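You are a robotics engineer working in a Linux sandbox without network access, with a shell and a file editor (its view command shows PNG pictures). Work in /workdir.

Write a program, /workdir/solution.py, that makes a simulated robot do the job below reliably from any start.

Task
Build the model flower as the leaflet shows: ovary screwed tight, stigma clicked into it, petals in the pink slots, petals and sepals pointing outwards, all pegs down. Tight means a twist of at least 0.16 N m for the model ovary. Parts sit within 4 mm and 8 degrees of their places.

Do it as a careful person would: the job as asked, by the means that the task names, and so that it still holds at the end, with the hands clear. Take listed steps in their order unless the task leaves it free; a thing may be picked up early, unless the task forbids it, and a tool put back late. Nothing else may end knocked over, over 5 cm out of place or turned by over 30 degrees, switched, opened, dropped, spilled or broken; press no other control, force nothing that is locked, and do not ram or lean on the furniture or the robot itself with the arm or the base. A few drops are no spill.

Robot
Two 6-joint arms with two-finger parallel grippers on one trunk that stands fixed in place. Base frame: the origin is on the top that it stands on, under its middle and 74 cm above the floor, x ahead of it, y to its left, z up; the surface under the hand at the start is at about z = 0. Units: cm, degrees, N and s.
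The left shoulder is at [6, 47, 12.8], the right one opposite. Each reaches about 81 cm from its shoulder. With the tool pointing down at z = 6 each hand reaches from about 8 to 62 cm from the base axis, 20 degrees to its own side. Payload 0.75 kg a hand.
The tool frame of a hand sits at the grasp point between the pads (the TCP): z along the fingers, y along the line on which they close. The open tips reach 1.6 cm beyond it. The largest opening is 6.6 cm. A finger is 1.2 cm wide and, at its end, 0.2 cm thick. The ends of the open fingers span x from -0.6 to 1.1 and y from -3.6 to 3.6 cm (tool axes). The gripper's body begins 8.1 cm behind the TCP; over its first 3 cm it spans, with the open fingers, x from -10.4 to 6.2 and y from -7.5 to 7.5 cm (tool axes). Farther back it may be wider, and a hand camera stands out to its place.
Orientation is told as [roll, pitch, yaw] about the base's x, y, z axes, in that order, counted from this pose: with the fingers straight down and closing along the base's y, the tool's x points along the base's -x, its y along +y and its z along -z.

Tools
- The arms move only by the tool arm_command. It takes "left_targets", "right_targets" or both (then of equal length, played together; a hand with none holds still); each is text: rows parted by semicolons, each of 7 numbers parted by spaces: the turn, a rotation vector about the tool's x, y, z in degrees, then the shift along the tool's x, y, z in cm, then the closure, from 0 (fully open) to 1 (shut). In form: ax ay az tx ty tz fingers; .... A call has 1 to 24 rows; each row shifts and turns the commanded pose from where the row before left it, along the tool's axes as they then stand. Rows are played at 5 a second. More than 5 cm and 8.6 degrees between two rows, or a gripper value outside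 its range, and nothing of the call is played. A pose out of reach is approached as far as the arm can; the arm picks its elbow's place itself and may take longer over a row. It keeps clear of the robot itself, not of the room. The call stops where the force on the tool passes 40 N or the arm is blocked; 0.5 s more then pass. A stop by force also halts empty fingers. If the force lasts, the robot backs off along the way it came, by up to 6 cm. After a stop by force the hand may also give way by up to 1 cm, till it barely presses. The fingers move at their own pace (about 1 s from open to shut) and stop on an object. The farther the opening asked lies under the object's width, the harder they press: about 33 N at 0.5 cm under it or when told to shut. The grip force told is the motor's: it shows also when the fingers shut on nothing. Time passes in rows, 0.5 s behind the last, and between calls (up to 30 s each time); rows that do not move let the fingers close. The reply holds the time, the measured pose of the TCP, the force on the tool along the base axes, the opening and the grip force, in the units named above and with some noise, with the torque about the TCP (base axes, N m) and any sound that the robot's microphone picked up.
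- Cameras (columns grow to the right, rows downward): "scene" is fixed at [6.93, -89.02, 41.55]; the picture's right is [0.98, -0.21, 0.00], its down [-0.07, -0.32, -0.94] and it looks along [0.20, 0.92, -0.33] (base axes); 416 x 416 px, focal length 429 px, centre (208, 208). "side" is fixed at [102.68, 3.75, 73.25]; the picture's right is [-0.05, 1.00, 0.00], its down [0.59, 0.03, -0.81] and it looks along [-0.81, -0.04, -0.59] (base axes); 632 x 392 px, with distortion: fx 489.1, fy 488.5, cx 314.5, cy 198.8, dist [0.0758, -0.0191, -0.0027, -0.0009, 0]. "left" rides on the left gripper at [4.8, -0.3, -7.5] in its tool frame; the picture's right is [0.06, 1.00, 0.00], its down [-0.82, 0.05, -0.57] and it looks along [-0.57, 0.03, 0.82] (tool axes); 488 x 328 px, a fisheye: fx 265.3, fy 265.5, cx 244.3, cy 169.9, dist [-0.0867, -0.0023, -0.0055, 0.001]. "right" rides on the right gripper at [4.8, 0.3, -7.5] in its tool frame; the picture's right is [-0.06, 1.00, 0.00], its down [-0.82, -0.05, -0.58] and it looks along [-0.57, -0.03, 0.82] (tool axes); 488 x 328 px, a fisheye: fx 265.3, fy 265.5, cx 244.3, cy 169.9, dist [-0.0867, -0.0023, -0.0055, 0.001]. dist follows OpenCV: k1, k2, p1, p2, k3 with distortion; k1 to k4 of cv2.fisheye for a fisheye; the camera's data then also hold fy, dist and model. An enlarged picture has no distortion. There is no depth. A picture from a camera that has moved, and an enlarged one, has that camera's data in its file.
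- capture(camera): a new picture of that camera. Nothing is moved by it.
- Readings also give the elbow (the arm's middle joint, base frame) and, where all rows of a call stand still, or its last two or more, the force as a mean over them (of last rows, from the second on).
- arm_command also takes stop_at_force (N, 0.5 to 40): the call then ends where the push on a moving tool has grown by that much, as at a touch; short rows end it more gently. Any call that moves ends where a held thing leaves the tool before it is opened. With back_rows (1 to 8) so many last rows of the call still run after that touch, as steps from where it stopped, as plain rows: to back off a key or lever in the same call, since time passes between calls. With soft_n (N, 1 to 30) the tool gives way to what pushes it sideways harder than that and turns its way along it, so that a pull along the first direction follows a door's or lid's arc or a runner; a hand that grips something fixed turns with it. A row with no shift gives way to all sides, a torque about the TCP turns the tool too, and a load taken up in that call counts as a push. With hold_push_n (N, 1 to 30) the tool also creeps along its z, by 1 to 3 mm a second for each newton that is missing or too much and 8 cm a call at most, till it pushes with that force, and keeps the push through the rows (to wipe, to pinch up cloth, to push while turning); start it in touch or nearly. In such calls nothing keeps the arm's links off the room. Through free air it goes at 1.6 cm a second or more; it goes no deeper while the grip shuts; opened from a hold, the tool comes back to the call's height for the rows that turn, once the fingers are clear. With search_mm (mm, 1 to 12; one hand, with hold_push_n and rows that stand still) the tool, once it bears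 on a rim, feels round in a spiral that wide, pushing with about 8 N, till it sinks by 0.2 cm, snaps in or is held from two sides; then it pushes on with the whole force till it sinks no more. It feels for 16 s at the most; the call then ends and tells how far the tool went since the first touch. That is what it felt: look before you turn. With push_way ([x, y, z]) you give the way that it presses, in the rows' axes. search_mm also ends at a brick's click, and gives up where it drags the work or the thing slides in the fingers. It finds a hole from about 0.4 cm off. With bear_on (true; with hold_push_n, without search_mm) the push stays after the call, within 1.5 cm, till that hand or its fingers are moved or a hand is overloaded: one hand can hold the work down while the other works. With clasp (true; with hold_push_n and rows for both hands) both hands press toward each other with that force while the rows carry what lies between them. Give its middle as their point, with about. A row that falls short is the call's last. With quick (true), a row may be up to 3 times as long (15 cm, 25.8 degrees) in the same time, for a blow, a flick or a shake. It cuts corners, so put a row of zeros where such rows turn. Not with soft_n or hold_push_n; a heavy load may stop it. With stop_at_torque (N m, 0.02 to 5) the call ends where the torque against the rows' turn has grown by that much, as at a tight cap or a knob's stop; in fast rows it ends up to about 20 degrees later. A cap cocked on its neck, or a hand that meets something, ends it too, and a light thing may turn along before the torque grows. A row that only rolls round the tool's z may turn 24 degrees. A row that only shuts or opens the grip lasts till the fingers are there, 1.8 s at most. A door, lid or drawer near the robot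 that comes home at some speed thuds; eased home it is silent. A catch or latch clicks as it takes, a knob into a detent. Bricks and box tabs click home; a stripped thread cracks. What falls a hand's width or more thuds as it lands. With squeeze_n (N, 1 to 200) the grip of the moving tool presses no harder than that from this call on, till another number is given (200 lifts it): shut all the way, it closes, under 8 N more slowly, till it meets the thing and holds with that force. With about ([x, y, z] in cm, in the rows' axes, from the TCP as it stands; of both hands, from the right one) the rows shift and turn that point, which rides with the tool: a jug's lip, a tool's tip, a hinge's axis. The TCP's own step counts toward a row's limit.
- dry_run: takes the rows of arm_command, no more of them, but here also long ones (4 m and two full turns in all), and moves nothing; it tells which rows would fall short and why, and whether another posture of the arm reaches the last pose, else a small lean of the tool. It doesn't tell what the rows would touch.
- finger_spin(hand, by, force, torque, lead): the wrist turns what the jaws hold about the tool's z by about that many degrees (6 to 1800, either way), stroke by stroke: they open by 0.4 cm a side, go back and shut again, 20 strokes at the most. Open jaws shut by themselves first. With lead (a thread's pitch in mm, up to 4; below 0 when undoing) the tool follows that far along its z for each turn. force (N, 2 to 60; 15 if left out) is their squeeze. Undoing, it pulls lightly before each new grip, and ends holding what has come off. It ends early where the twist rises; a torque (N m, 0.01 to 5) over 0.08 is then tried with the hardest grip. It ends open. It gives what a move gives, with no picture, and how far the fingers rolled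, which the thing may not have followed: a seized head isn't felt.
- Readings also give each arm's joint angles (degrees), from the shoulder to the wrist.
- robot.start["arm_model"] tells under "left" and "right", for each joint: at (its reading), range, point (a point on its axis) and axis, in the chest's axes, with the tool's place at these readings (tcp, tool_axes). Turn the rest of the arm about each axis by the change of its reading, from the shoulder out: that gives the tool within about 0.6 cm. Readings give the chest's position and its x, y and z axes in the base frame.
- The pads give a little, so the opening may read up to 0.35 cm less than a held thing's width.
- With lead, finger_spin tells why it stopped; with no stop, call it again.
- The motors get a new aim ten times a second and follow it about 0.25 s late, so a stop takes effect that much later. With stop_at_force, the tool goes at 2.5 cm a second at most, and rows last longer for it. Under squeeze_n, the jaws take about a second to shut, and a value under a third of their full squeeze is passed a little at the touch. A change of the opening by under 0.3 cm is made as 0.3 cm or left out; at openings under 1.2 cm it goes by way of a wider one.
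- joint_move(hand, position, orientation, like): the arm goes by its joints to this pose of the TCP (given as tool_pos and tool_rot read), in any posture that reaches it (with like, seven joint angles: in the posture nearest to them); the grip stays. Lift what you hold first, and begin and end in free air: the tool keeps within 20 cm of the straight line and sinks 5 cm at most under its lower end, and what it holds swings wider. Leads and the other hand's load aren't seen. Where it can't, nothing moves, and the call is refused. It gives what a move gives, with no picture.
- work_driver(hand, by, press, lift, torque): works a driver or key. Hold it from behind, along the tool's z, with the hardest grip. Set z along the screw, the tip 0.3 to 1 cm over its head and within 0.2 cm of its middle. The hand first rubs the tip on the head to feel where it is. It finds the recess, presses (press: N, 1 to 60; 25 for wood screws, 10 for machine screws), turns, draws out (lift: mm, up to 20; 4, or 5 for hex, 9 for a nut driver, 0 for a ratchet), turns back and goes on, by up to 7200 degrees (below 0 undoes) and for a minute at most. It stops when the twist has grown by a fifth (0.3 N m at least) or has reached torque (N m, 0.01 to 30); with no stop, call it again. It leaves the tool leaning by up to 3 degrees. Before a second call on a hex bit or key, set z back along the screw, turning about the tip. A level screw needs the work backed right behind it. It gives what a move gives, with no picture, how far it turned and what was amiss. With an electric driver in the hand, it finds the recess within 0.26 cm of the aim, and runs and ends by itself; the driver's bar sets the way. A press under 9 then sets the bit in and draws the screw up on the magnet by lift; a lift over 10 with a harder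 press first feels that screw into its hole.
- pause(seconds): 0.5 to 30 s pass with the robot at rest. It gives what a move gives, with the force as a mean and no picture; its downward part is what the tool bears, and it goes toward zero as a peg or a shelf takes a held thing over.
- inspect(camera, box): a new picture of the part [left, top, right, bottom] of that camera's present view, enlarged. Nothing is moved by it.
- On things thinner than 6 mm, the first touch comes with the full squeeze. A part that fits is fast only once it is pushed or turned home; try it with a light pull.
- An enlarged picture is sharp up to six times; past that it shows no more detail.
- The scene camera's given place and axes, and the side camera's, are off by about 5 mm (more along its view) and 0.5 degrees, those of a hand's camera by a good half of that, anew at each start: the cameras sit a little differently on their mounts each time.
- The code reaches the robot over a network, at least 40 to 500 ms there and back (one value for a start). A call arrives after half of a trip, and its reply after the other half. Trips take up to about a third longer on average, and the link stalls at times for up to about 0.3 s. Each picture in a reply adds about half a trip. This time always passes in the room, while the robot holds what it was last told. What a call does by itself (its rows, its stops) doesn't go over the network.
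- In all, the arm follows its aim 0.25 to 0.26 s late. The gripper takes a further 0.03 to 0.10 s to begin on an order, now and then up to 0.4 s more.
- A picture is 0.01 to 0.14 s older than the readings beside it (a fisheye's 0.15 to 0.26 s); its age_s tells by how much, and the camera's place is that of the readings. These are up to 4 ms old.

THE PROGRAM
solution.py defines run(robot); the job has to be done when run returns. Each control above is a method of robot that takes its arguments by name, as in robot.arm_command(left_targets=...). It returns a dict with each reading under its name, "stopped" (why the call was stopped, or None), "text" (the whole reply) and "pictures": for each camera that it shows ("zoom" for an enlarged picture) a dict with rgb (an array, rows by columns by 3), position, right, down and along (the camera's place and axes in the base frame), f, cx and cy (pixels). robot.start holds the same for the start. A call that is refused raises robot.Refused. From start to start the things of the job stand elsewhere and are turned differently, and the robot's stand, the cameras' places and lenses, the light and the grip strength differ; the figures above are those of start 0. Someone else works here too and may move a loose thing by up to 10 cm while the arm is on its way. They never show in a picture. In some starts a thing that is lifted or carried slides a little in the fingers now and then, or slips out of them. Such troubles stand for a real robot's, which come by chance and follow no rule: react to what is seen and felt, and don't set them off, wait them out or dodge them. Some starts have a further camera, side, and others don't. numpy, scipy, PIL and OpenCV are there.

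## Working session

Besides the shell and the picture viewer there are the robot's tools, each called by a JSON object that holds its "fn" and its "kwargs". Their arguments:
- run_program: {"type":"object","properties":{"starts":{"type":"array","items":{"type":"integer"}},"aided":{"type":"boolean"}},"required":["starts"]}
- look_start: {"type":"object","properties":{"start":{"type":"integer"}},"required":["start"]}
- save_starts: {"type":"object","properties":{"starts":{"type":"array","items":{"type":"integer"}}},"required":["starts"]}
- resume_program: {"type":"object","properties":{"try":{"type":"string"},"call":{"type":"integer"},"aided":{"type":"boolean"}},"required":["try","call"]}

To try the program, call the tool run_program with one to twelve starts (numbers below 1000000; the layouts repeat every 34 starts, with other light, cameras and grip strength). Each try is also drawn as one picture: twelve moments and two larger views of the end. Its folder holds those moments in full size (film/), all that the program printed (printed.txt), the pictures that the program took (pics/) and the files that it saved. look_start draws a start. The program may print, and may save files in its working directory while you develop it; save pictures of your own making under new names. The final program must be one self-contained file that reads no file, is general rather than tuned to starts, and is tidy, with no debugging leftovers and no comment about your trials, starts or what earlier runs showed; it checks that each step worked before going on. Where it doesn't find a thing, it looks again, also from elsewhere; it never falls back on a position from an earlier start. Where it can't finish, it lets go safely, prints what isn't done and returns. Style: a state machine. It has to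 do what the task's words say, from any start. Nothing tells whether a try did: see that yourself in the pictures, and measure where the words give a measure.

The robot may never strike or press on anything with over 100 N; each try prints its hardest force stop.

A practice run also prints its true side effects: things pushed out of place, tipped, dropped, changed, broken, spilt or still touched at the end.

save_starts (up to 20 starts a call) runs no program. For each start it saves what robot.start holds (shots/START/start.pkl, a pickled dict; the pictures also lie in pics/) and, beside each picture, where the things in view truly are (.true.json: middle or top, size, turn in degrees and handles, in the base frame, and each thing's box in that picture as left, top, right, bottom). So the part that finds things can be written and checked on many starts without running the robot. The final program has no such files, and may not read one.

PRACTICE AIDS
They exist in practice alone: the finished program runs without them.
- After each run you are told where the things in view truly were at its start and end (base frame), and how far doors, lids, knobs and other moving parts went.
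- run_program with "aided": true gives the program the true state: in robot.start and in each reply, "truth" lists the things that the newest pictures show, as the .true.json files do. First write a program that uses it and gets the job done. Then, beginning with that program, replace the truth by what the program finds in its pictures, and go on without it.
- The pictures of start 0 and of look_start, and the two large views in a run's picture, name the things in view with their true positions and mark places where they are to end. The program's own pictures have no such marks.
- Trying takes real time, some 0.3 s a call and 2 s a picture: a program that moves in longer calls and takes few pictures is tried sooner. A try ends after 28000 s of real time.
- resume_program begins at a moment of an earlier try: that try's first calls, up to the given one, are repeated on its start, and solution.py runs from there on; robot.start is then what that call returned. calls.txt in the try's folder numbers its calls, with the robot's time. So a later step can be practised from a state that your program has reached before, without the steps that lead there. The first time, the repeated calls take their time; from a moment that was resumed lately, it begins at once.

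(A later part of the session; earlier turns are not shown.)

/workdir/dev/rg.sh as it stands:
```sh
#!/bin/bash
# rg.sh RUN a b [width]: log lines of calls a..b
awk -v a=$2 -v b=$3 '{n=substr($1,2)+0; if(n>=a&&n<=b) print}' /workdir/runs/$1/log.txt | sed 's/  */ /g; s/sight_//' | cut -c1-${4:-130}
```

```bash
cd /workdir; cat src/h_job.py
```

```text
# ---------------------------------------------------------------- the job

# Views of the flower: how far the hand leans out, swings aside and is spun.
DISC_VIEWS = [(0, 0, 0), (10, 22, -70), (35, -10, -135), (20, -22, -30), (5, -20, 70), (30, 20, 135)]
# Views of one side of the table: the tool's x, y and z, and its heading.
TABLE_VIEWS = [(14, 22, 26, 0), (14, 22, 26, 40), (34, 40, 26, 80), (29, 46, 22, 120), (39, 10, 26, 180)]
# Where a foot is aimed after it has missed its seat so many times, along the hand's x and y.
NUDGES = [(0, 0), (0.1, 0), (-0.12, 0), (0, 0.12), (0, -0.12), (0.22, 0)]
HOVER = 0.6  # how high a foot hangs over its seat while it is aimed
TIGHT = 0.16  # N m


def viewpoint(arm, target, lean, swing, spin, distance=25):
    """Joint angles from which the hand's camera looks at a point, or None."""
    sight = apply(arm.mount, distance * unit([0, -0.3, 1]))
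    for more in range(0, 40, 8):
        R = (rot_z(azimuth(target - arm.chain.shoulder)) @ rot([swing * arm.side, 0, 0]) @ rot_y(-lean - more)
             @ rot_z(spin * arm.side) @ FINGERS_DOWN)
        q = arm.solve(pose(R, target - R @ sight))
        if q is not None:
            return q
    return None


class Job:
    """A state machine: each state is a method that returns the next one, or None at the end."""

    def __init__(self, robot):
        self.robot = robot
        self.arms = [Arm(robot, hand) for hand in HANDS]
        self.scene = Scene(self.arms)
        self.arm, self.parked = self.arms[1], set()
        self.plan = self.held = None
        self.calibrated = self.tight = self.clicked = self.inspected = False
        self.drags = [0.09]
        self.visits, self.abandoned = collections.Counter(), set()

    def run(self):
        state = self.calibrate
        while state is not None:
            state = self.step(state)

    def step(self, state):
        """Runs one state. A stopped move, a refused call or any other fault leads to recovery."""
        self.visits[state.__name__] += 1
        try:
            return state()
        except Exception as trouble:
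            print("interrupted:", repr(trouble))
            print("" if isinstance(trouble, Stopped) else "FAULT " + _tb.format_exc())  # DEV
            return self.recover if self.visits["recover"] < 30 else self.finish

    # Getting about

    def travel(self, goal, arm=None):
        arm = arm or self.arm
        if goal is None:
            raise Stopped("out of reach")
        if not arm.sure:
            arm.regain_aim()
        load = apply(self.held, self.plan.part.kind.coarse) if self.is_loaded(arm) else np.zeros((0, 3))
        self.parked.discard(arm)
        arm.follow(Room(self.scene).route(arm, goal, load), 7.0 if self.is_loaded(arm) else 9.0)

    def park(self, arm):
        if arm not in self.parked:
            self.travel(arm.chain.inverse(pose(FINGERS_DOWN, [24, arm.side * 44, 27])), arm)
            self.parked.add(arm)

    def arms_in_turn(self):
        return sorted(self.arms, key=lambda arm: arm is not self.arm)

    def use(self, arm):
        """Makes this the working arm; the other one gets out of its way."""
        self.park(self.arms[1 - self.arms.index(arm)])
        self.arm = arm

    def is_loaded(self, arm):
        return self.held is not None and arm is self.plan.pick.arm

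    def holding(self):
        width = self.plan.pick.grasp.width
        return max(0.15, width - 0.6) < self.arm.opening < width + 0.35

    def let_go(self, width, back=5.0):
        """Opens the fingers round something of this width and draws the hand back."""
        arm = self.arm
        arm.grip(max(arm.opening, width) + 2 * RELEASE)
        self.held = None
        away = within_reach(arm, arm.tool @ shift(-back * EZ))
        arm.follow([arm.backed(1.5), arm.backed(back) if away is None else away], 3.0)

    # Looking

    def held_shape(self):
        """The held part's shape; a soft part is as much thinner as the fingers' opening tells."""
        shape, share = self.plan.part.kind.shape, (self.arm.opening + 0.08) / self.plan.pick.grasp.width
        return shape.squashed(self.held[1, :3], share) if 0.5 < share < 0.93 else shape

    def with_load(self, view):
        view.blockers = fingers_at(self.arm.tool, self.arm.opening)
        if self.is_loaded(self.arm):
            view.blockers.append((self.held_shape(), self.arm.tool @ self.held))
        return view

    def search_stand(self, view):
        """Fit of the disc wherever a view shows it, or None."""
        scene = self.scene
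        yaws = range(0, 72, 6) if scene.stand is None else azimuth(scene.stand[:3, 0]) + np.arange(-36, 36, 6)
        looks = Looks([MARKS, DISC], ["green", "yellow", "pink"], [EZ], yaws, 0.5, True, scene.flower())
        space = grid(np.arange(10, 54, 1.0), np.arange(-22, 23, 1.0), [DISC_LEVEL])
        finds = Search(looks, [view], []).finds(space, looks.usual, 4)
        return next((fit for fit in finds if fit.trust(*MARKS.tints) > 0.6), None)

    def find_stand(self):
        """Looks for the stand from several places above the table, with an empty hand."""
        self.use(next(arm for arm in self.arms_in_turn() if not self.is_loaded(arm)))
        for x, y, spin in ((30, 0, 0), (30, -10, 60), (30, 10, -60), (38, 0, -120), (22, 0, 0)):
            q = viewpoint(self.arm, np.array([x, y, self.scene.top()]), 5, 0, spin, 28)
            if q is not None:
                self.travel(q)
                fit = self.search_stand(self.arm.look())
                if fit:
                    self.scene.stand = fit.pose
                    return True
        return False

    def sight_stand(self, view, reach):
        """Corrects the stand's pose by a view; tells whether that shows it."""
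        scene = self.scene
        doubt = reach, reach, 0.2, 0.5, 0.5, 3 * reach
        fit = Fit([MARKS, DISC], scene.stand, [view], reach, doubt, riders=scene.flower())
        if fit.trust(*MARKS.tints) < 0.45:
            fit = self.search_stand(view)
        if fit:
            scene.stand = fit.pose
        return fit is not None

    def view_flower(self, pad=2.5):
        points = apply(self.scene.stand, DISC.vertices)
        if self.is_loaded(self.arm):
            points = np.vstack([points, apply(self.arm.tool @ self.held, self.plan.part.kind.coarse)])
        return self.with_load(self.arm.zoom(points, pad))

    def watch_flower(self):
        """A view of the flower: from here, or else from where the stand is found."""
        for _ in range(3):
            view = self.view_flower()
            if self.sight_stand(view, 0.7):
                return view
            self.find_stand()
        raise Stopped("the stand is not to be seen")

    def sight_part(self, part):
        """The pose of a loose part from a close view, or None if it is not about where it was."""
        kind, others = part.kind, self.scene.things(part)
        view = self.arm.zoom(apply(part.pose, kind.coarse), 1.5)
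        fit = Fit([kind.shape], part.pose, [view], 0.7, (0.4, 0.4, 0.4, 6, 6, 6), others)
        if fit.quality < 0.8:
            other = self.scene.search(kind, [view], part).fit_at(apply(part.pose, kind.looks.anchor), kind.looks.usual)
            other = Fit([kind.shape], other.pose, [view], 0.7, others=others)
            fit = other if other.merit > fit.merit + 0.1 else fit
        return fit.pose if fit.quality > 0.65 else None

    def sight_held(self, view, reach):
        """Corrects the pose of the held part, which may have slid; tells whether the view shows it down to its foot."""
        tool, shape, held = self.arm.tool, self.held_shape(), self.held
        flower = [(fitted, self.scene.stand @ T) for fitted, T in self.scene.flower()]
        view.blockers = fingers_at(tool, self.arm.opening)

        def fit_from(guess, reach):
            fit = Fit([shape], tool @ guess, [view], reach, np.array([0.5, 0.15, 0.5, 3, 10, 3]) * reach, flower,
                      pivot=inv(guess) @ shift(PAD), lenience=0.25)
            return fit, fit.trust(shape.tints[0])

        best, trust = fit_from(held, reach)
        for x, z, angle in itertools.product((0, 0.6, -0.6), (0, 0.6), (0, 14, -14, 32, -32)):
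            if trust > 0.75 or best.quality > 0.9:
                break
            fit, other = fit_from(shift(PAD) @ twist([x, 0, z, 0, angle, 0]) @ shift(-PAD) @ held, 0.5)
            if other > max(trust, 0.6) + 0.12 and view.cover(shape, fit.pose) > 0.75 * view.cover(shape, best.pose):
                best, trust = fit, other
        if trust > 0.6:
            self.held = inv(tool) @ best.pose
        self.with_load(view)
        return trust > 0.6

    def sight_fitted(self, part, views):
        """Whether the views show a fitted part in its seat; None if they hardly show that place."""
        place = self.scene.stand @ part.pose
        fit = Fit([part.kind.shape], place, views, 0.5, (0.3, 0.3, 0.5, 6, 6, 6), self.scene.things(part), play=0.03)
        return None if fit.seen < 0.15 else bool(fit.quality > 0.55 and part.kind.sits(fit.pose, place))

    def take_stock(self, views, side):
        """Brings the scene up to date with the views of one side of the table."""
        scene = self.scene
        if scene.leaflet is None:
            scene.leaflet = find_leaflet(views)
        space = grid(np.arange(10, 52, 1.0), side * np.arange(12, 52, 1.0), [BOARD_LEVEL])
        others = [(shape, T) for shape, T in scene.things() if shape is not BOARD]
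        for fit in itertools.islice(Search(BOARD_LOOKS, views, others).finds(space, BOARD_LOOKS.usual), 1):
            scene.boards = [board for board in scene.boards if side * board[1, 3] < 0]
            scene.boards.append(pose(rot_z(azimuth(fit.pose[:3, 0])), [*fit.pose[:2, 3], BOARD_LEVEL]))
        for part in [part for part in scene.loose if side * part.centre[1] > 0]:
            fit = Fit([part.kind.shape], part.pose, views, 0.5, others=scene.things(part), play=0.25)
            if fit.seen > 0.25 and fit.quality < 0.45:
                scene.loose.remove(part)
        for kind in KINDS.values():
            levels = [0.8, 1.8, 2.8, 3.8] + ([kind.looks.anchor[2] + BOARD_LEVEL] if kind.is_round else [])
            self.search_for(kind, views, grid(np.arange(-8, 56, 0.6), side * np.arange(-9, 64, 0.6), levels))

    def search_for(self, kind, views, space):
        scene = self.scene
        if scene.missing(kind):
            finds = scene.search(kind, views).finds(space, kind.looks.usual)
            for fit in itertools.islice(finds, scene.missing(kind)):
                scene.adopt(kind, fit.pose)

    # States: getting to know the scene

    def calibrate(self):
        """Finds the stand and learns from views of it where the hands and their cameras truly are."""
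        scene, sightings, misfit = self.scene, [], 0
        scene.stand = None
        for arm in self.arms:
            arm.offsets, arm.mount = np.zeros(6), MOUNTS[arm.hand]
        for arm in self.arms[::-1]:
            self.use(arm)
            if scene.stand is None and not self.find_stand():
                break
            for way in DISC_VIEWS:
                q = viewpoint(arm, scene.stand[:3, 3], *way)
                if q is not None:
                    self.travel(q)
                    view = self.view_flower()
                    fit = self.search_stand(view)
                    if fit:
                        fit = Fit([MARKS, DISC], fit.pose, [view], 0.1, (3, 3, 3, 30, 30, 30))
                        sightings.append((arm, arm.read, inv(view.place) @ fit.pose))
                        scene.stand, misfit = calibrate(self.arms, sightings)
            if sum(sighting[0] is arm for sighting in sightings) < 4 or misfit > 2.5:
                break
        else:
            self.calibrated = True
            return self.survey
        return self.calibrate if self.visits["calibrate"] < 5 else self.finish

    def survey(self):
        """Looks over the table for the boards, the leaflet and the parts whose places aren't known."""
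        scene, rounds = self.scene, self.visits["survey"] - 1
        wanted = [kind for kind in KINDS.values() if kind not in self.abandoned]
        for arm in self.arms_in_turn():
            if any(scene.missing(kind) for kind in wanted):
                self.use(arm)
                views = []
                for x, y, z, yaw in TABLE_VIEWS:
                    yaw += (0, 25, -20, 45, 12, -35)[rounds % 6]
                    q = within_reach(arm, pose(rot_z(-arm.side * yaw) @ rot_y(15) @ FINGERS_DOWN, [x, arm.side * y, z]))
                    if q is not None:
                        self.travel(q)
                        if arm.opening < 6:
                            arm.grip(6.6)
                        views.append(arm.look())
                self.take_stock(views, arm.side)
        return self.inspect if rounds and any(scene.missing(kind) for kind in wanted) else self.choose

    def inspect(self):
        """Looks at the flower from several sides. Parts that don't sit right count as loose again."""
        scene, views = self.scene, []
        self.use(min(self.arms, key=lambda arm: np.linalg.norm(scene.stand[:3, 3] - arm.chain.shoulder)))
        for way in DISC_VIEWS[:3] + DISC_VIEWS[4:]:
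            q = viewpoint(self.arm, scene.stand[:3, 3] + 2 * EZ, *way, 28)
            if q is not None:
                self.travel(q)
                if self.arm.opening < 6:
                    self.arm.grip(6.6)
                views.append((self.watch_flower(), scene.stand))
        for view, stand in views:
            view.place = scene.stand @ inv(stand) @ view.place
        views = [view for view, _ in views]
        scene.fitted = [part for part in scene.fitted if self.sight_fitted(part, views) is not False]
        around = np.arange(-14, 14.1, 0.6)
        for kind in KINDS.values():
            self.search_for(kind, views, scene.stand[:3, 3] + grid(around, around, np.arange(0.6, 9, 1.1)))
        self.inspected = True
        return self.choose

    def choose(self):
        """Plans the next move of the first step of the leaflet that isn't done."""
        scene = self.scene
        if self.visits["choose"] > 120:
            return self.finish
        for kind in KINDS.values():
            if kind in self.abandoned:
                continue
            if scene.free_seats(kind):
                self.plan = Planner(scene, kind).choose() if any(part.kind is kind for part in scene.loose) else None
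                if self.plan is not None and self.plan.part.moves < 8:
                    return self.fetch
                self.visits[kind] += 1
                if self.visits[kind] < 5:
                    scene.loose = [part for part in scene.loose if part.kind is not kind]
                    return self.survey
                self.abandoned |= {kind, KINDS["stigma"]} if kind.name == "ovary" else {kind}
            elif kind.name == "ovary" and not self.tight and self.visits["screw"] < 40:
                return self.screw
< truncated lines 309-325 >
...art)
            self.visits["vanished"] += 1
            return self.survey if self.visits["vanished"] < 12 else self.choose
        part.pose = scene.settled(kind, seen)
        moves = moves_at(kind, part.pose, [Move(0, arm, grasp)], True)
        moves = [move for move in moves if (np.array(gap(move.tool, pick.tool)) < (1.5, 14)).all()]
        move = plan_reach(Room(scene, part), sorted(moves, key=lambda move: gap(move.tool, pick.tool)[1])[:1])
        if move.cost > pick.cost + 5:
            return self.choose
        ideal = shift(seen[:3, 3] - part.pose[:3, 3]) @ move.tool
        tool = pick.tool = off_table(ideal, grasp.width + 2 * SLACK)
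        part.failures.append(pick)  # until the part is in hand
        arm.grip(grasp.width + 2 * SLACK)
        arm.line(tool @ shift([0, 0, -2.0]))
        arm.trim(tool @ shift([0, 0, -2.0]), PAD, (0.25, 0.5, 2.5), 2)
        arm.line(tool, 1.5)
        arm.trim(tool, PAD, (0.16, 0.16, 2.0), 3)
        error = untwist(shift(-PAD) @ inv(arm.tool) @ ideal @ shift(PAD)) * [1, 0, 1, 0, 1, 0]
        arm.grip(0, squeeze_n=kind.squeeze)
        if not self.holding():
            self.let_go(grasp.width)
            return self.choose
        part.failures.pop()
        self.held = shift(PAD) @ twist(error) @ shift(-PAD) @ inv(grasp.tool)
        self.inspected = False
        scene.loose.remove(part)
        arm.line(shift(3 * EZ) @ arm.tool, 1.5)
        return self.carry

    def carry(self):
        """Makes sure of the held part and decides where it goes."""
        arm, plan, kind = self.arm, self.plan, self.plan.part.kind
        if not self.holding():
            return self.lost
        self.sight_held(arm.zoom(apply(arm.tool @ self.held, kind.coarse), 1.0), 0.5)
        return self.lay_down if plan.seat is None else self.insert

    def lost(self):
        """The part has left the hand, or hangs in it by the wrong end and is set free where it came from."""
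        print("lost a", self.plan.part.kind.name)
        self.arm.grip(0)
        if self.arm.opening > 0.15:
            self.travel(within_reach(self.arm, shift(2.5 * EZ) @ self.plan.pick.tool))
            self.let_go(self.plan.pick.grasp.width)
        self.held = None
        return self.survey

    def resting_tool(self):
        """The tool's pose for laying the held part down: at the planned spot, at another, or where it came from."""
        scene, pick, part = self.scene, self.plan.pick, self.plan.part
        hold = Move(0, self.arm, Grasp(inv(self.held), pick.grasp.width))

        def spots():
            yield self.plan.spot
            planner = Planner(scene, part.kind)
            yield planner.relay(part, [hold], planner.prospects()).spot
            yield pick.tool @ inv(pick.grasp.tool)

        self.plan.approaches += 1
        for spot in spots() if self.plan.approaches < 3 else []:
            move = Move() if spot is None else plan_reach(Room(scene), moves_at(part.kind, spot, [hold]))
            if move.cost < NEVER:
                return move.tool
        return shift(0.8 * EZ) @ pick.tool

    def lay_down(self):
        """Lays the held part on the table."""
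        scene, arm, part = self.scene, self.arm, self.plan.part
        kind, tool = part.kind, self.resting_tool()
        self.travel(within_reach(arm, shift(3 * EZ) @ tool))
        if not self.holding():
            return self.lost
        arm.line(shift(0.3 * EZ) @ tool, 1.5)
        arm.trim(shift(-0.1 * EZ) @ tool, apply(self.held, kind.shape.centre), (0.6, 0.15, 3.0), 2)
        part.pose = scene.settled(kind, arm.tool @ self.held)
        self.let_go(self.plan.pick.grasp.width)
        scene.loose.append(part)
        return self.choose

    def seat_move(self):
        """The move that fits the held part: into the planned seat if that is about as good as any, else the best."""
        room, kind = Room(self.scene), self.plan.part.kind
        grasp = Grasp(inv(self.held), self.plan.pick.grasp.width)
        options = [(plan_seat(room, kind, seat, self.arm, grasp, 0.1), seat) for seat in self.scene.free_seats(kind)]
        move, self.plan.seat = min(options, key=lambda option: option[0].cost - 8 * (option[1] is self.plan.seat))
        return move

    def above(self, q):
        """Joint angles that lift the held part from where it is at q to above the flower."""
        lowest = apply(self.arm.chain.forward(q) @ self.held, self.plan.part.kind.coarse)[:, 2].min()
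        return self.arm.lifted(q, self.scene.top() + 1.8 - lowest)

    def has_shifted(self, stand, held):
        """Whether the stand or the held part is too far from this pose for the planned move."""
        return ((np.array(gap(stand, self.scene.stand)) > (1.2, 8)).any()
                or (self.plan.part.kind.apart(held, self.held) > (0.6, 7)).any())

    def insert(self):
        """Takes the held part over the flower, and checks where that stands and how the part is held."""
        scene, plan, arm = self.scene, self.plan, self.plan.pick.arm
        self.use(arm)
        move, stand, held = self.seat_move(), scene.stand, self.held
        plan.approaches += 1
        if move.cost >= NEVER or plan.misses >= len(NUDGES) or plan.approaches > 12:
            return self.give_back
        hover, held_seen, stand_seen = self.above(arm.solve(move.tool)), False, False
        for swing in (0, 7, -7):
            self.travel(hover + swing * WAIST)
            if not self.holding():
                return self.lost
            view = self.view_flower()
            held_seen |= self.sight_held(view, 0.25)
            stand_seen |= self.sight_stand(view, 0.7)
            if held_seen and stand_seen:
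                break
        if not (held_seen and (stand_seen or self.find_stand())):
            return self.give_back
        if self.has_shifted(stand, held):
            return self.insert
        if not stand_seen:
            self.use(arm)
            self.travel(hover)
        plan.place = scene.stand @ inv(stand) @ move.tool @ held
        return self.align

    def give_back(self):
        """The part can't be fitted as it is held, so it is laid down to be taken anew."""
        self.use(self.plan.pick.arm)
        self.plan.part.failures.append(self.plan.pick)
        self.plan.seat, self.plan.spot, self.plan.approaches = None, None, 0
        return self.lay_down

    def entry(self):
        """Joint angles with the held part's foot just above its seat.

        From there the shoulder alone takes the part straight down, without jerks from other joints.
        Near full stretch the part leans a little within the play of its seat, so that the elbow stays bent.
        """
        arm, kind = self.arm, self.plan.part.kind
        place = self.scene.stand @ self.plan.seat
        if kind.is_round:
            place = frame(place[:3, 2], self.plan.place[:3, 0], place[:3, 3])
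        tool, (ahead, aside) = place @ inv(self.held), NUDGES[self.plan.misses]
        nudge = ahead * np.cross(EZ, tool[:3, 1]) + aside * tool[:3, 1]
        foot = apply(place, kind.foot)
        axis = np.cross(unit((foot - arm.chain.shoulder) * [1, 1, 0]), EZ)
        target = foot + nudge + 0.7 * kind.depth * EZ
        for lean in np.arange(0, 3.1, 0.25):
            middle = arm.chain.inverse(pose(rot(lean * axis), target) @ shift(-foot) @ tool)
            if arm.bend(middle) > 35:
                break
        if arm.bend(middle) < 22:
            raise Stopped("out of reach")
        return arm.lifted(middle, 0.3 * kind.depth + HOVER)

    def align(self):
        """Brings the part's foot right over its seat by what the hand's camera sees."""
        scene, arm, kind = self.scene, self.arm, self.plan.part.kind
        stand, held, entry = scene.stand, self.held, self.entry()
        arm.regain_aim()
        arm.follow([self.above(entry), arm.lifted(entry, 0.4)], 3.0)
        for _ in range(4):
            if not self.holding():
                return self.lost
            points = np.vstack([apply(scene.stand, MARKS.vertices), apply(arm.tool @ self.held, kind.coarse)])
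            view = arm.zoom(points, 1.2)
            self.sight_held(view, 0.25)
            self.sight_stand(view, 0.3)
            if self.has_shifted(stand, held):
                return self.withdraw
            goal, foot = arm.chain.forward(self.entry()), apply(self.held, kind.foot)
            away = np.linalg.norm(arm.miss(arm.joints, goal, foot)[:2])
            if arm.trim(goal, foot, (0.08, 0.3, 1.8)) and away < 0.5:
                break
        return self.seat

    def withdraw(self):
        """Lifts the held part clear of the flower, for a new approach."""
        self.arm.follow([self.above(self.arm.joints)], 2.0, False)
        return self.insert

    def seat(self):
        """Lowers the part and bears on it lightly. It is in its seat if it stops at the seat's depth."""
        scene, arm, part, kind = self.scene, self.arm, self.plan.part, self.plan.part.kind

        def height():
            return apply(inv(scene.stand) @ arm.tool @ self.held, kind.foot)[2] - apply(self.plan.seat, kind.foot)[2]

        arm.heard = ""
        arm.lower(height() + 0.45)
        if height() < kind.depth - 0.3:
            arm.push(3)
            arm.relax()
        print(kind.name, "seated", round(height(), 2))  # DEV
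        if not -0.45 < height() < 0.7:
            self.plan.misses += 1
            return self.withdraw
        part.pose = self.plan.seat
        scene.fitted.append(part)
        self.tight &= kind.name != "ovary"
        self.clicked &= kind.name != "stigma"
        self.let_go(self.plan.pick.grasp.width)
        return self.verify

    def verify(self):
        """Looks whether the part that was just let go sits right; in doubt, the whole flower is looked over."""
        return self.choose if self.sight_fitted(self.plan.part, [self.watch_flower()]) else self.inspect

    # States: making the ovary and the stigma fast

    def regrip(self, part, height, opening, squeeze, share=0.0):
        """Takes a new grip, from above, on a part in the middle of the flower.

        The grip is taken at a share of the way round the part. Gives the rest of that way, or None without a grip;
        it runs a little lower, so that the hand follows a thread and doesn't lift the stand.
        """
        self.arm.grip(max(opening, self.arm.opening))
        view = self.watch_flower()
        if not self.inspected and self.sight_fitted(part, [view]) is False:
            return None
        self.inspected = False
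        arm, path = plan_stroke(self.arms_in_turn(), self.scene.stand[:3, 3] + height * EZ)
        path = path[int(share * len(path)):]
        tool = arm.chain.forward(path[0])
        self.use(arm)
        arm.set_opening(opening)
        if gap(arm.tool, tool)[0] > 1.5:
            self.travel(within_reach(arm, shift(5 * EZ) @ tool))
            arm.line(tool, 2.0)
        else:
            self.travel(path[0])
        arm.trim(tool, PAD[2] * EZ, (0.1, 0.25, 1.5), 4)
        arm.grip(0, squeeze_n=squeeze)
        return [arm.lifted(q, -0.35) for q in path[1:]] if arm.opening > 0.5 else None

    def screw(self):
        """Turns the ovary by one stroke, in a grip so light that it slips before the stand would turn."""
        path = self.regrip(self.scene.fitted_one("ovary"), 1.55, 5.8, 12)
        if path is None or self.visits["screw"] >= 40:
            self.let_go(3.6)
            return self.inspect
        try:
            self.arm.follow(path, 9.0 if len(path) > 100 else 5.0, False, 0, stop_at_torque=0.1)
        except Stopped:
            return self.tighten
        if self.arm.torque > np.median(self.drags) + 0.12:
            return self.tighten
        self.drags.append(self.arm.torque)
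        return self.screw

    def tighten(self):
        """Turns the ovary in small steps and a firm grip until the twist, friction aside, is well over TIGHT."""
        twists = []
        for q in (self.regrip(self.scene.fitted_one("ovary"), 1.55, 5.8, 22) or [])[:12]:
            self.arm.follow([q], 3.0, False, 0)
            twists.append(self.arm.torque - np.median(self.drags))
            print("twist", round(twists[-1], 2), np.round(self.drags, 2))  # DEV
            if twists[-1] > 2 * TIGHT or sum(twist > 1.25 * TIGHT for twist in twists) == 4:
                self.tight = True
                self.let_go(3.6)
                return self.choose
        return self.screw

    def press(self):
        """Pushes the stigma down, with the fingertips over its collar, until it clicks or bears a light pull."""
        stigma = self.scene.fitted_one("stigma")
        self.clicked = "snap" in self.arm.heard or "click" in self.arm.heard
        if self.clicked:
            return self.choose
        if self.regrip(stigma, 6.2, 3.2, 200, 0.5) is None:
            self.let_go(1.8)
            return self.inspect
        arm = self.arm
        for _ in range(16):
            arm.push(2)
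            self.clicked = "snap" in arm.heard or "click" in arm.heard
            print("push", arm.bearing, (arm.tool[:3, 3] - self.scene.stand[:3, 3]).round(2), arm.opening)  # DEV
            if self.clicked or arm.bearing > 36:
                break
        arm.relax()
        if not self.clicked:
            level = arm.tool[2, 3]
            arm.lower(-0.7)
            self.clicked = arm.tool[2, 3] < level + 0.3
            arm.lower(0.7)
        self.let_go(2.0, 6.5)
        return self.choose

    # States: trouble and the end

    def recover(self):
        """Gets the hand free after an interrupted move."""
        arm = min(self.arms_in_turn(), key=lambda arm: arm.sure)
        if not self.is_loaded(arm):
            arm.grip(arm.opening + 1.2)
        if arm.read[2] > 20:
            start = arm.joints if self.is_loaded(arm) else arm.backed(1.5)
            arm.follow([start, arm.lifted(start, 4)], 2.0, free=False)
        arm.regain_aim()
        if not self.calibrated:
            return self.calibrate
        if self.held is None:
            return self.choose
        self.use(self.plan.pick.arm)
        self.plan.misses += 1
        return self.carry

    def finish(self):
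        """Lets go of whatever is still held, moves the hands clear and tells what isn't done."""
        chores = [self.lay_down] if self.held is not None else []
        for chore in chores + [lambda arm=arm: self.park(arm) for arm in self.arms_in_turn()]:
            try:
                chore()
            except Exception as trouble:
                print("interrupted:", repr(trouble))
        undone = [f"{len(self.scene.free_seats(kind))} {kind.name} not fitted"
                  for kind in KINDS.values() if self.scene.free_seats(kind)]
        undone += ["ovary not tight"] * (not self.tight) + ["stigma not clicked in"] * (not self.clicked)
        print("not done: " + ", ".join(undone) if undone else "the flower is built")
        return None


def run(robot):
    Job(robot).run()
```

```bash
cd /workdir; dev/rg.sh 042_start241 470 532 260; sed -n 305,328p src/h_job.py
```

```text
[471 700] opening 1.16
[471 700] CARRY
[472 700] held True pic 110 q 0.99 t 0.99 seen 0.86 n1 [ 0.02 -0.05 -0.1 0.01 0.04 0.24]
[472 700] INSERT
[474 702] held True pic 111 q 0.95 t 0.94 seen 0.85 n1 [-0. 0. 0.06 0.01 0.04 -0.01]
[474 702] stand True pic 111 q 0.82 t 0.82 seen 0.34 n1 [-0.09 0.14 -0.08 -0.02 -0.01 -0.02]
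[474 702] ALIGN
[477 706] held True pic 112 q 1.00 t 1.00 seen 0.85 n1 [-0. -0.01 -0. -0.15 -0.04 -0.04]
[477 706] stand True pic 112 q 0.78 t 0.78 seen 0.35 n1 [ 0.02 -0.14 0.11 -0.09 -0.06 -0.07]
[480 709] trim 3 True [-0.01 -0.24 -0.53 -0.65 0.21 0.2 ] -> [-0.03 0.03 -0. 0.06 0.24 0.19]
[480 709] SEAT
[483 714] stamen seated -0.11
[485 717] VERIFY
[486 717] stand True pic 113 q 0.88 t 0.88 seen 0.35 n1 [ 0.02 0.03 0.07 0.06 -0.17 -0.08]
[486 717] fitted stamen True pic 113 q 0.97 t 0.94 seen 0.94 n1 [-0.02 -0.01 0.06 0.2 1.44 -1.05]
[486 717] CHOOSE
[486 717] FETCH stamen [ 38.1 -26.1 4.8] [ 0. -0. 1.] right 0/50 11.45 RELAY
[488 721] part pic 114 q 0.99 t 0.98 seen 0.94 n1 [-0.19 -0.04 0.07 0.27 -0.17 0.72]
[490 724] trim 0 True [-0.13 0.13 -0.01 0.07 0.43 -0.06] -> [-0.13 0.13 -0.01 0.07 0.43 -0.06]
[492 727] trim 1 True [-0.19 0.06 -0.09 -0.12 0.35 0.09] -> [-0.13 0.03 -0.02 0.35 0.41 -0.27]
[494 730] opening 1.16
[494 730] CARRY
[495 730] held True pic 115 q 0.97 t 0.97 seen 0.81 n1 [-0.07 -0.05 0.04 0.15 0.85 -0.09]
[495 730] LAY_DOWN
[496 733] SOUND heard: thud
[496 733] interrupted: Stopped('out of reach')
[496 733] 
[496 733] RECOVER
[498 736] CARRY
[499 736] held True pic 116 q 0.97 t 0.95 seen 0.73 n1 [-0.14 0. 0.16 0.42 -2.71 0.78]
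[499 736] LAY_DOWN
[500 738] interrupted: Stopped('out of reach')
[500 738] 
[500 738] RECOVER
[502 740] CARRY
[503 740] held True pic 117 q 0.97 t 0.95 seen 0.75 n1 [-0.02 -0.01 0.04 -0.64 -0.5 -0.22]
[503 740] LAY_DOWN
[504 743] STOPPED stopped in row 5 (right hand): the held thing left the tool; the commanded pose is now the measured one
[504 743] interrupted: Stopped('stopped in row 5 (right hand): the held thing left the tool; the commanded pose is now the measured one')
[504 743] 
[504 743] RECOVER
[506 746] CARRY
[506 746] LOST
[506 746] lost a stamen
[507 747] SURVEY
[530 779] missing {} boards 2 leaflet True
[530 779] CHOOSE
[530 779] FETCH stamen [13.8 37.3 0.6] [1. 0. 0.] left 0/90 31.31 RELAY
[531 785] interrupted: Stopped('out of reach')
[531 785] 
[531 785] opening 3.78
[531 785] RECOVER
                    return self.survey
                self.abandoned |= {kind, KINDS["stigma"]} if kind.name == "ovary" else {kind}
            elif kind.name == "ovary" and not self.tight and self.visits["screw"] < 40:
                return self.screw
            elif kind.name == "stigma" and not self.clicked and self.visits["press"] < 4:
                return self.press
        return self.finish if self.inspected or self.visits["inspect"] > 12 else self.inspect

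    # States: moving a part

    def fetch(self):
        """Looks at the chosen part from close by, and takes it."""
        scene, part, pick = self.scene, self.plan.part, self.plan.pick
        arm, grasp, kind = pick.arm, pick.grasp, part.kind
        part.moves += 1
        self.use(arm)
        arm.set_opening(grasp.wide)
        self.travel(arm.solve(pick.tool @ STANDOFF))
        seen = self.sight_part(part)
        if seen is None:
            scene.loose.remove(part)
            self.visits["vanished"] += 1
            return self.survey if self.visits["vanished"] < 12 else self.choose
        part.pose = scene.settled(kind, seen)
```

```bash
cd /workdir; cat src/g_plan.py
```

```text
# ---------------------------------------------------------------- planning

NEVER, TOPPLE, RELAY = 1e3, 15.0, 4.0  # costs
STANDOFF = shift([0, 0, -5.0])
# Rolls of the hand round a part that lies loose, and their costs; the part rolls into line as the fingers shut.
ROLLS = [(shift(PAD) @ turn([angle, 0, 0]) @ shift(-PAD), (angle != 0) + (angle / 10) ** 2)
         for angle in (0, 8, -8, 16, -16, 24, -24)]
HAND_CORNERS = np.array([box_rings(x0, x1, -y, y, z0, z1) for x0, x1, y, z0, z1 in HAND_BOXES]).reshape(-1, 3)


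class Move:
    """A pose of a hand's tool, the grasp that goes with it, and what it costs."""

    def __init__(self, cost=NEVER, arm=None, grasp=None, tool=None):
        self.cost, self.arm, self.grasp, self.tool = cost, arm, grasp, tool

    def plus(self, cost):
        return Move(self.cost + cost, self.arm, self.grasp, self.tool)


def by_cost(option):
    return option.cost


def strain(arm, T):
    """Cost of holding the tool at a pose, by its slant and by the arm's posture."""
    if T[2, 2] > -0.42 or abs(T[2, 1]) > 0.8 or (HAND_CORNERS @ T[2, :3]).min() + T[2, 3] < 0.9:
        return NEVER
    q = arm.solve(T)
    if q is None:
        return NEVER
    excess = np.array([angle_between(T[:3, 2], -EZ), 46 - arm.bend(q), q[2] - 148, abs(q[3]) - 50, 32 - q[4],
                       abs(q[5]) - 150])
    return ((np.maximum(excess, 0) / (55, 11, 10, 50, 14, 30)) ** 2).sum()


def tightness(room, least=0.1):
    """Cost of working with this much room."""
    return NEVER if room < least else 3 * (max(0, 0.7 - room) / 0.6) ** 2 + 6 * (room < 0.1)


def moves_at(kind, T, holds, slanted=False):
    """The moves that take these holds on a part at this pose, the easiest first and obstacles aside.

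    With slanted, a part that lies may also be taken from a little to its side.
    """
    spins = kind.spins if slanted or abs(T[2, 2]) > 0.9 else kind.spins[::12]
    rolls = ROLLS if slanted and T[2, 2] < 0.97 and not kind.is_round else ROLLS[:1]
    moves = [Move(hold.cost + cost, hold.arm, hold.grasp, T @ spin @ hold.grasp.tool @ roll)
             for hold in holds for spin in spins for roll, cost in rolls]
    moves = [move.plus(strain(move.arm, move.tool) + slanted * 2 * move.tool[2, 1] ** 2) for move in moves]
    return sorted((move for move in moves if move.cost < NEVER), key=by_cost)


def cheapest(moves, hindrance):
    """The best of some sorted moves; their hindrance is slow to reckon and is left out where it can't matter."""
    best = Move()
    for move in moves[:30]:
        if move.cost >= best.cost - 0.1:
            break
        best = min(best, move.plus(hindrance(move)), key=by_cost)
    return best


def plan_reach(room, moves):
    """The best of some moves that take a part from the table or lay it there."""
    def hindrance(move):
        tool, grasp = move.tool, move.grasp
        if move.arm.solve(tool @ STANDOFF) is None or move.arm.solve(shift(3 * EZ) @ tool) is None:
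            return NEVER
        stages = (tool, grasp.width + 2 * SLACK), (shift(1.5 * EZ) @ tool, grasp.width), (tool @ STANDOFF, grasp.wide)
        hand = np.vstack([apply(T, FINE_HAND.at(opening)) for T, opening in stages])
        from_base = np.linalg.norm((hand - move.arm.chain.shoulder)[:, :2], axis=1)
        intrusion = np.minimum(12.4 - from_base, 10.3 - hand[:, 2]).max()  # the arm keeps well clear of its own base
        return tightness(room.for_hand(*stages), -0.3) + 10 * max(0, intrusion)

    return cheapest(moves, hindrance)


def off_table(tool, opening):
    """This pose of the tool, raised as far as it takes to keep the fingertips from pressing on the table."""
    return shift(max(0, 0.1 - apply(tool, FINE_HAND.at(opening))[:, 2].min()) * EZ) @ tool


def blindness(kind, move, stand):
    """Cost of aiming with little of the disc in view, past the fingers and the part that they hold."""
    grasp, mount = move.grasp, move.arm.mount
    body = np.vstack([apply(inv(grasp.tool), kind.cloud), FINE_HAND.at(grasp.width)])
    marks = apply(inv(shift(2 * EZ) @ move.tool @ mount) @ stand, MARKS.vertices[::3])
    clear = cKDTree(unit(apply(inv(mount), body)), balanced_tree=False).query(unit(marks))[0] > 0.06
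    share = np.mean(clear & (np.abs(marks[:, :2]).max(1) < 0.7 * marks[:, 2]))
    return NEVER if share < 0.04 else max(0, 0.15 / share - 0.7)


def plan_seat(room, kind, seat, arm, grasp, slack=0.0):
    """The best move that puts a part into a seat with this hand and grasp.

    slack widens the limits for a part that is in hand, where it never sits quite as planned.
    """
    place, camera = room.scene.stand @ seat, grasp.tool @ arm.mount
    sight = apply(inv(camera), kind.foot)
    if angle_between(grasp.tool[:3, 2], -EZ) > 62 * (1 + slack) or abs(sight[1]) > 0.62 * (1 + slack) * sight[2]:
        return Move()
    end_on = max(0, 16 - angle_between(camera[:3, 3] - kind.foot, EZ)) / 6

    def hindrance(move):
        way = [arm.chain.forward(arm.lifted(arm.solve(move.tool), rise)) for rise in (0, 1.4, 2.8)]
        ray = np.linspace(place[:3, 3], apply(way[-1], arm.mount[:3, 3]), 24)[2:]
        stages = (move.tool, grasp.width + RELEASE), *((tool, grasp.width) for tool in way)
        return (1.5 * (room.parts(ray).min() < 0.45) + blindness(kind, move, room.scene.stand)
                + tightness(room.for_hand(*stages), 0.1 - slack))

    return cheapest(moves_at(kind, place, [Move(end_on ** 2, arm, grasp)]), hindrance)


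def plan_stroke(arms, centre):
    """An arm and its joint angles, 3 degrees apart, along a long clockwise turn round a point, with the least lean."""
    for lean, arm in itertools.product((0, 10, 16, 22, 28, 34), arms):
        runs = [[]]
        for yaw in range(720, 0, -3):
            q = arm.solve(pose(rot_z(yaw) @ rot_y(-lean) @ FINGERS_DOWN, centre) @ shift(-PAD[2] * EZ))
            if q is None or runs[-1] and np.abs(q - runs[-1][-1]).max() > 20:
                runs.append([])
            if q is not None:
                runs[-1].append(q)
        path = max(runs, key=len)[1:-1]
        if len(path) > 28:
            return arm, path
    raise Stopped("out of reach")


def lying(kind, R, place=(0, 0, 0)):
    """The pose of a part that lies on the table at this place, turned in this way."""
    cloud = kind.cloud @ R.T
    return kind.tidy(pose(R, place - cloud.mean(0) * [1, 1, 0] - cloud[:, 2].min() * EZ))


def on_bare_table(kind, T, grasp):
    """Cost of a grasp on a part that lies at this pose with nothing near it."""
    costs = [NEVER]
    for tool in (T @ spin @ grasp.tool for spin in kind.spins[::12]):
        if tool[2, 2] < -0.55 and abs(tool[2, 1]) < 0.5:
            heights = apply(tool, FINE_HAND.at(grasp.width + 2 * SLACK))[:, 2] + GRAZE
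            costs.append((angle_between(tool[:3, 2], -EZ) / 55) ** 2 + tightness((heights - FINE_HAND.pads).min()))
    return min(costs)


def free_places(room, radius):
    """Free places on the table, well apart from each other; roomy ones and those between the arms come first."""
    places = grid(np.arange(8, 47, 2.0), np.arange(-32, 33, 2.0), [0.0]).reshape(-1, 3)
    ring = np.array([r * heading(angle) + 3 * EZ for r in (radius / 2, radius) for angle in range(0, 360, 30)])
    places = places[room.around((places[:, None] + ring).reshape(-1, 3), 3).reshape(len(places), -1).min(1) > 2.4]
    chosen = []
    for place in places[np.argsort(0.3 * np.abs(places[:, 1]) - room.around(places + 11 * EZ, 9))]:
        if all(np.linalg.norm(place - other) > 6.5 for other in chosen):
            chosen.append(place)
    return chosen[:10]


class Plan:
    """Which part to take by which move, and where to: into a seat, or to a spot on the table."""

    def __init__(self, cost=NEVER, part=None, pick=None, seat=None, spot=None):
        self.cost, self.part, self.pick, self.seat, self.spot = cost, part, pick, seat, spot
        self.place = None  # the part's pose in its seat, with the turn that suits the hand
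        self.approaches = self.misses = 0


class Planner:
    """Chooses the next thing to do with the loose parts of one kind."""

    def __init__(self, scene, kind):
        self.scene, self.kind, self.room = scene, kind, Room(scene)
        self.seats, self.known = scene.free_seats(kind), {}
        self.holds = [Move(grasp.cost, arm, grasp) for arm in scene.arms for grasp in kind.grasps]

    def seat_costs(self, hold):
        key = hold.arm, hold.grasp
            self.known[key] = [plan_seat(self.room, self.kind, seat, *key).cost for seat in self.seats]

    def picks(self, part):
        """The ways to take a part, the best first."""
        room = Room(self.scene, part)
        lifts = np.vstack([apply(shift(rise * EZ) @ part.pose, self.kind.coarse) for rise in (1, 2, 3.5)])
        burden = 3 * (room.parts(lifts).min() < 0.25)
        found = [plan_reach(room, moves_at(self.kind, part.pose, [hold.plus(burden + part.bad_luck(hold))], True))
                 for hold in self.holds]
        return sorted((move for move in found if move.cost < NEVER), key=by_cost)

    def choose(self):
        """Pairs the parts with the seats. Hard seats and parts on or near the stand come first, as the flower grows."""
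        picks = {part: self.picks(part) for part in self.scene.loose if part.kind is self.kind}
        picks = {part: options for part, options in picks.items() if options and part.centre[2] > DISC_LEVEL} or picks
        plans = [[min((Plan(pick.cost + self.seat_costs(pick)[k], part, pick, seat) for pick in options),
                      key=by_cost, default=Plan()) for k, seat in enumerate(self.seats)]
                 for part, options in picks.items()]
        costs = np.array([[plan.cost for plan in row] for row in plans])
        pairs = [plans[i][k] for i, k in zip(*linear_sum_assignment(np.minimum(costs, 9 + costs / NEVER)))]
        easy = [plan for plan in pairs if plan.cost < 7]
        if easy:
            return max(easy, key=lambda plan: plan.cost - 1.3 * plan.pick.cost
                       + max(0, 24 - np.linalg.norm((plan.part.centre - self.scene.stand[:3, 3])[:2])))
        prospects = self.prospects()
        best = min(pairs + [self.relay(part, options[:16], prospects) for part, options in picks.items()], key=by_cost)
        if best.cost > TOPPLE:
            best = min(best, *(self.topple(part, options[:8]) for part, options in picks.items()), key=by_cost)
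        return best if best.cost < NEVER else None

    def prospects(self):
        """For each rest of a part, the holds that can take it from there, at the cost of all that then remains."""
        kind, holds = self.kind, self.holds
        rests = [lying(kind, R) for R in Looks.turns(kind.rests[:5], [0])]
        ease = np.array([[on_bare_table(kind, T, hold.grasp) for hold in holds] for T in rests])
        remaining = seating = np.array([min(self.seat_costs(hold)) for hold in holds])
        for _ in range(3):
            from_rest = (ease + remaining + [hold.cost for hold in holds]).min(1, keepdims=True)
            remaining = np.minimum(seating, RELAY + (ease + from_rest).min(0))
        return [sorted((hold.plus(later) for hold, now, later in zip(holds, row, remaining) if now + later < NEVER),
                       key=by_cost)[:14] for row in ease]

    def relay(self, part, picks, prospects):
        """The best way to lay a part down so that it is nearer to being fitted."""
        kind, room = self.kind, Room(self.scene, part)
        places, options = free_places(room, kind.shape.radius), []
        for up, onward in zip(kind.rests, prospects):
            rest, onward = lying(kind, Looks.turns([up], [0])[0]), [hold.plus(part.bad_luck(hold)) for hold in onward]
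            holds = [pick for pick in picks if on_bare_table(kind, rest, pick.grasp) < NEVER]
            for R in Looks.turns([up], [0] if kind.is_round and abs(up[2]) > 0.9 else range(0, 360, 30)):
                for spot in (lying(kind, R, place) for place in places):
                    lay = moves_at(kind, spot, holds[:6])
                    take = moves_at(kind, spot, onward) if lay else []
                    if take:
                        options.append((lay[0].cost + take[0].cost, spot, lay, take))
        best = Plan()
        for least, spot, lay, take in sorted(options, key=lambda option: option[0])[:60]:
            if RELAY + least >= best.cost - 0.3:
                break
            move = plan_reach(room, lay)
            if move.cost < NEVER:
                pick = next(pick for pick in picks if (pick.arm, pick.grasp) == (move.arm, move.grasp))
                cost = RELAY + move.cost + plan_reach(room, take).cost
                best = min(best, Plan(cost, part, pick, spot=spot), key=by_cost)
        return best

    def topple(self, part, picks):
        """The best way to stand a part on the table so tilted that it falls toward its handiest rest when let go."""
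        kind, room = self.kind, Room(self.scene, part)
        places, rests = free_places(room, kind.shape.radius + 2)[:4], Looks.turns(kind.rests[:1], range(0, 360, 45))
        options = []
        for pick, lean, rest in itertools.product(picks, (62, 54, 44, 34), rests):
            fingers = rest @ pick.grasp.tool[:3, 2]
            tilt = max(0, angle_between(fingers, -EZ) - lean)
            for place in places:
                spot = lying(kind, rot(tilt * unit(np.cross(fingers, -EZ))) @ rest, place + 0.3 * EZ)
                options += [(move.plus(TOPPLE + tilt / 10), pick, spot) for move in moves_at(kind, spot, [pick])[:1]]
        options = sorted(options, key=lambda option: option[0].cost)[:60]
        return min((Plan(plan_reach(room, [move]).cost, part, pick, spot=spot) for move, pick, spot in options),
                   key=by_cost, default=Plan())
```

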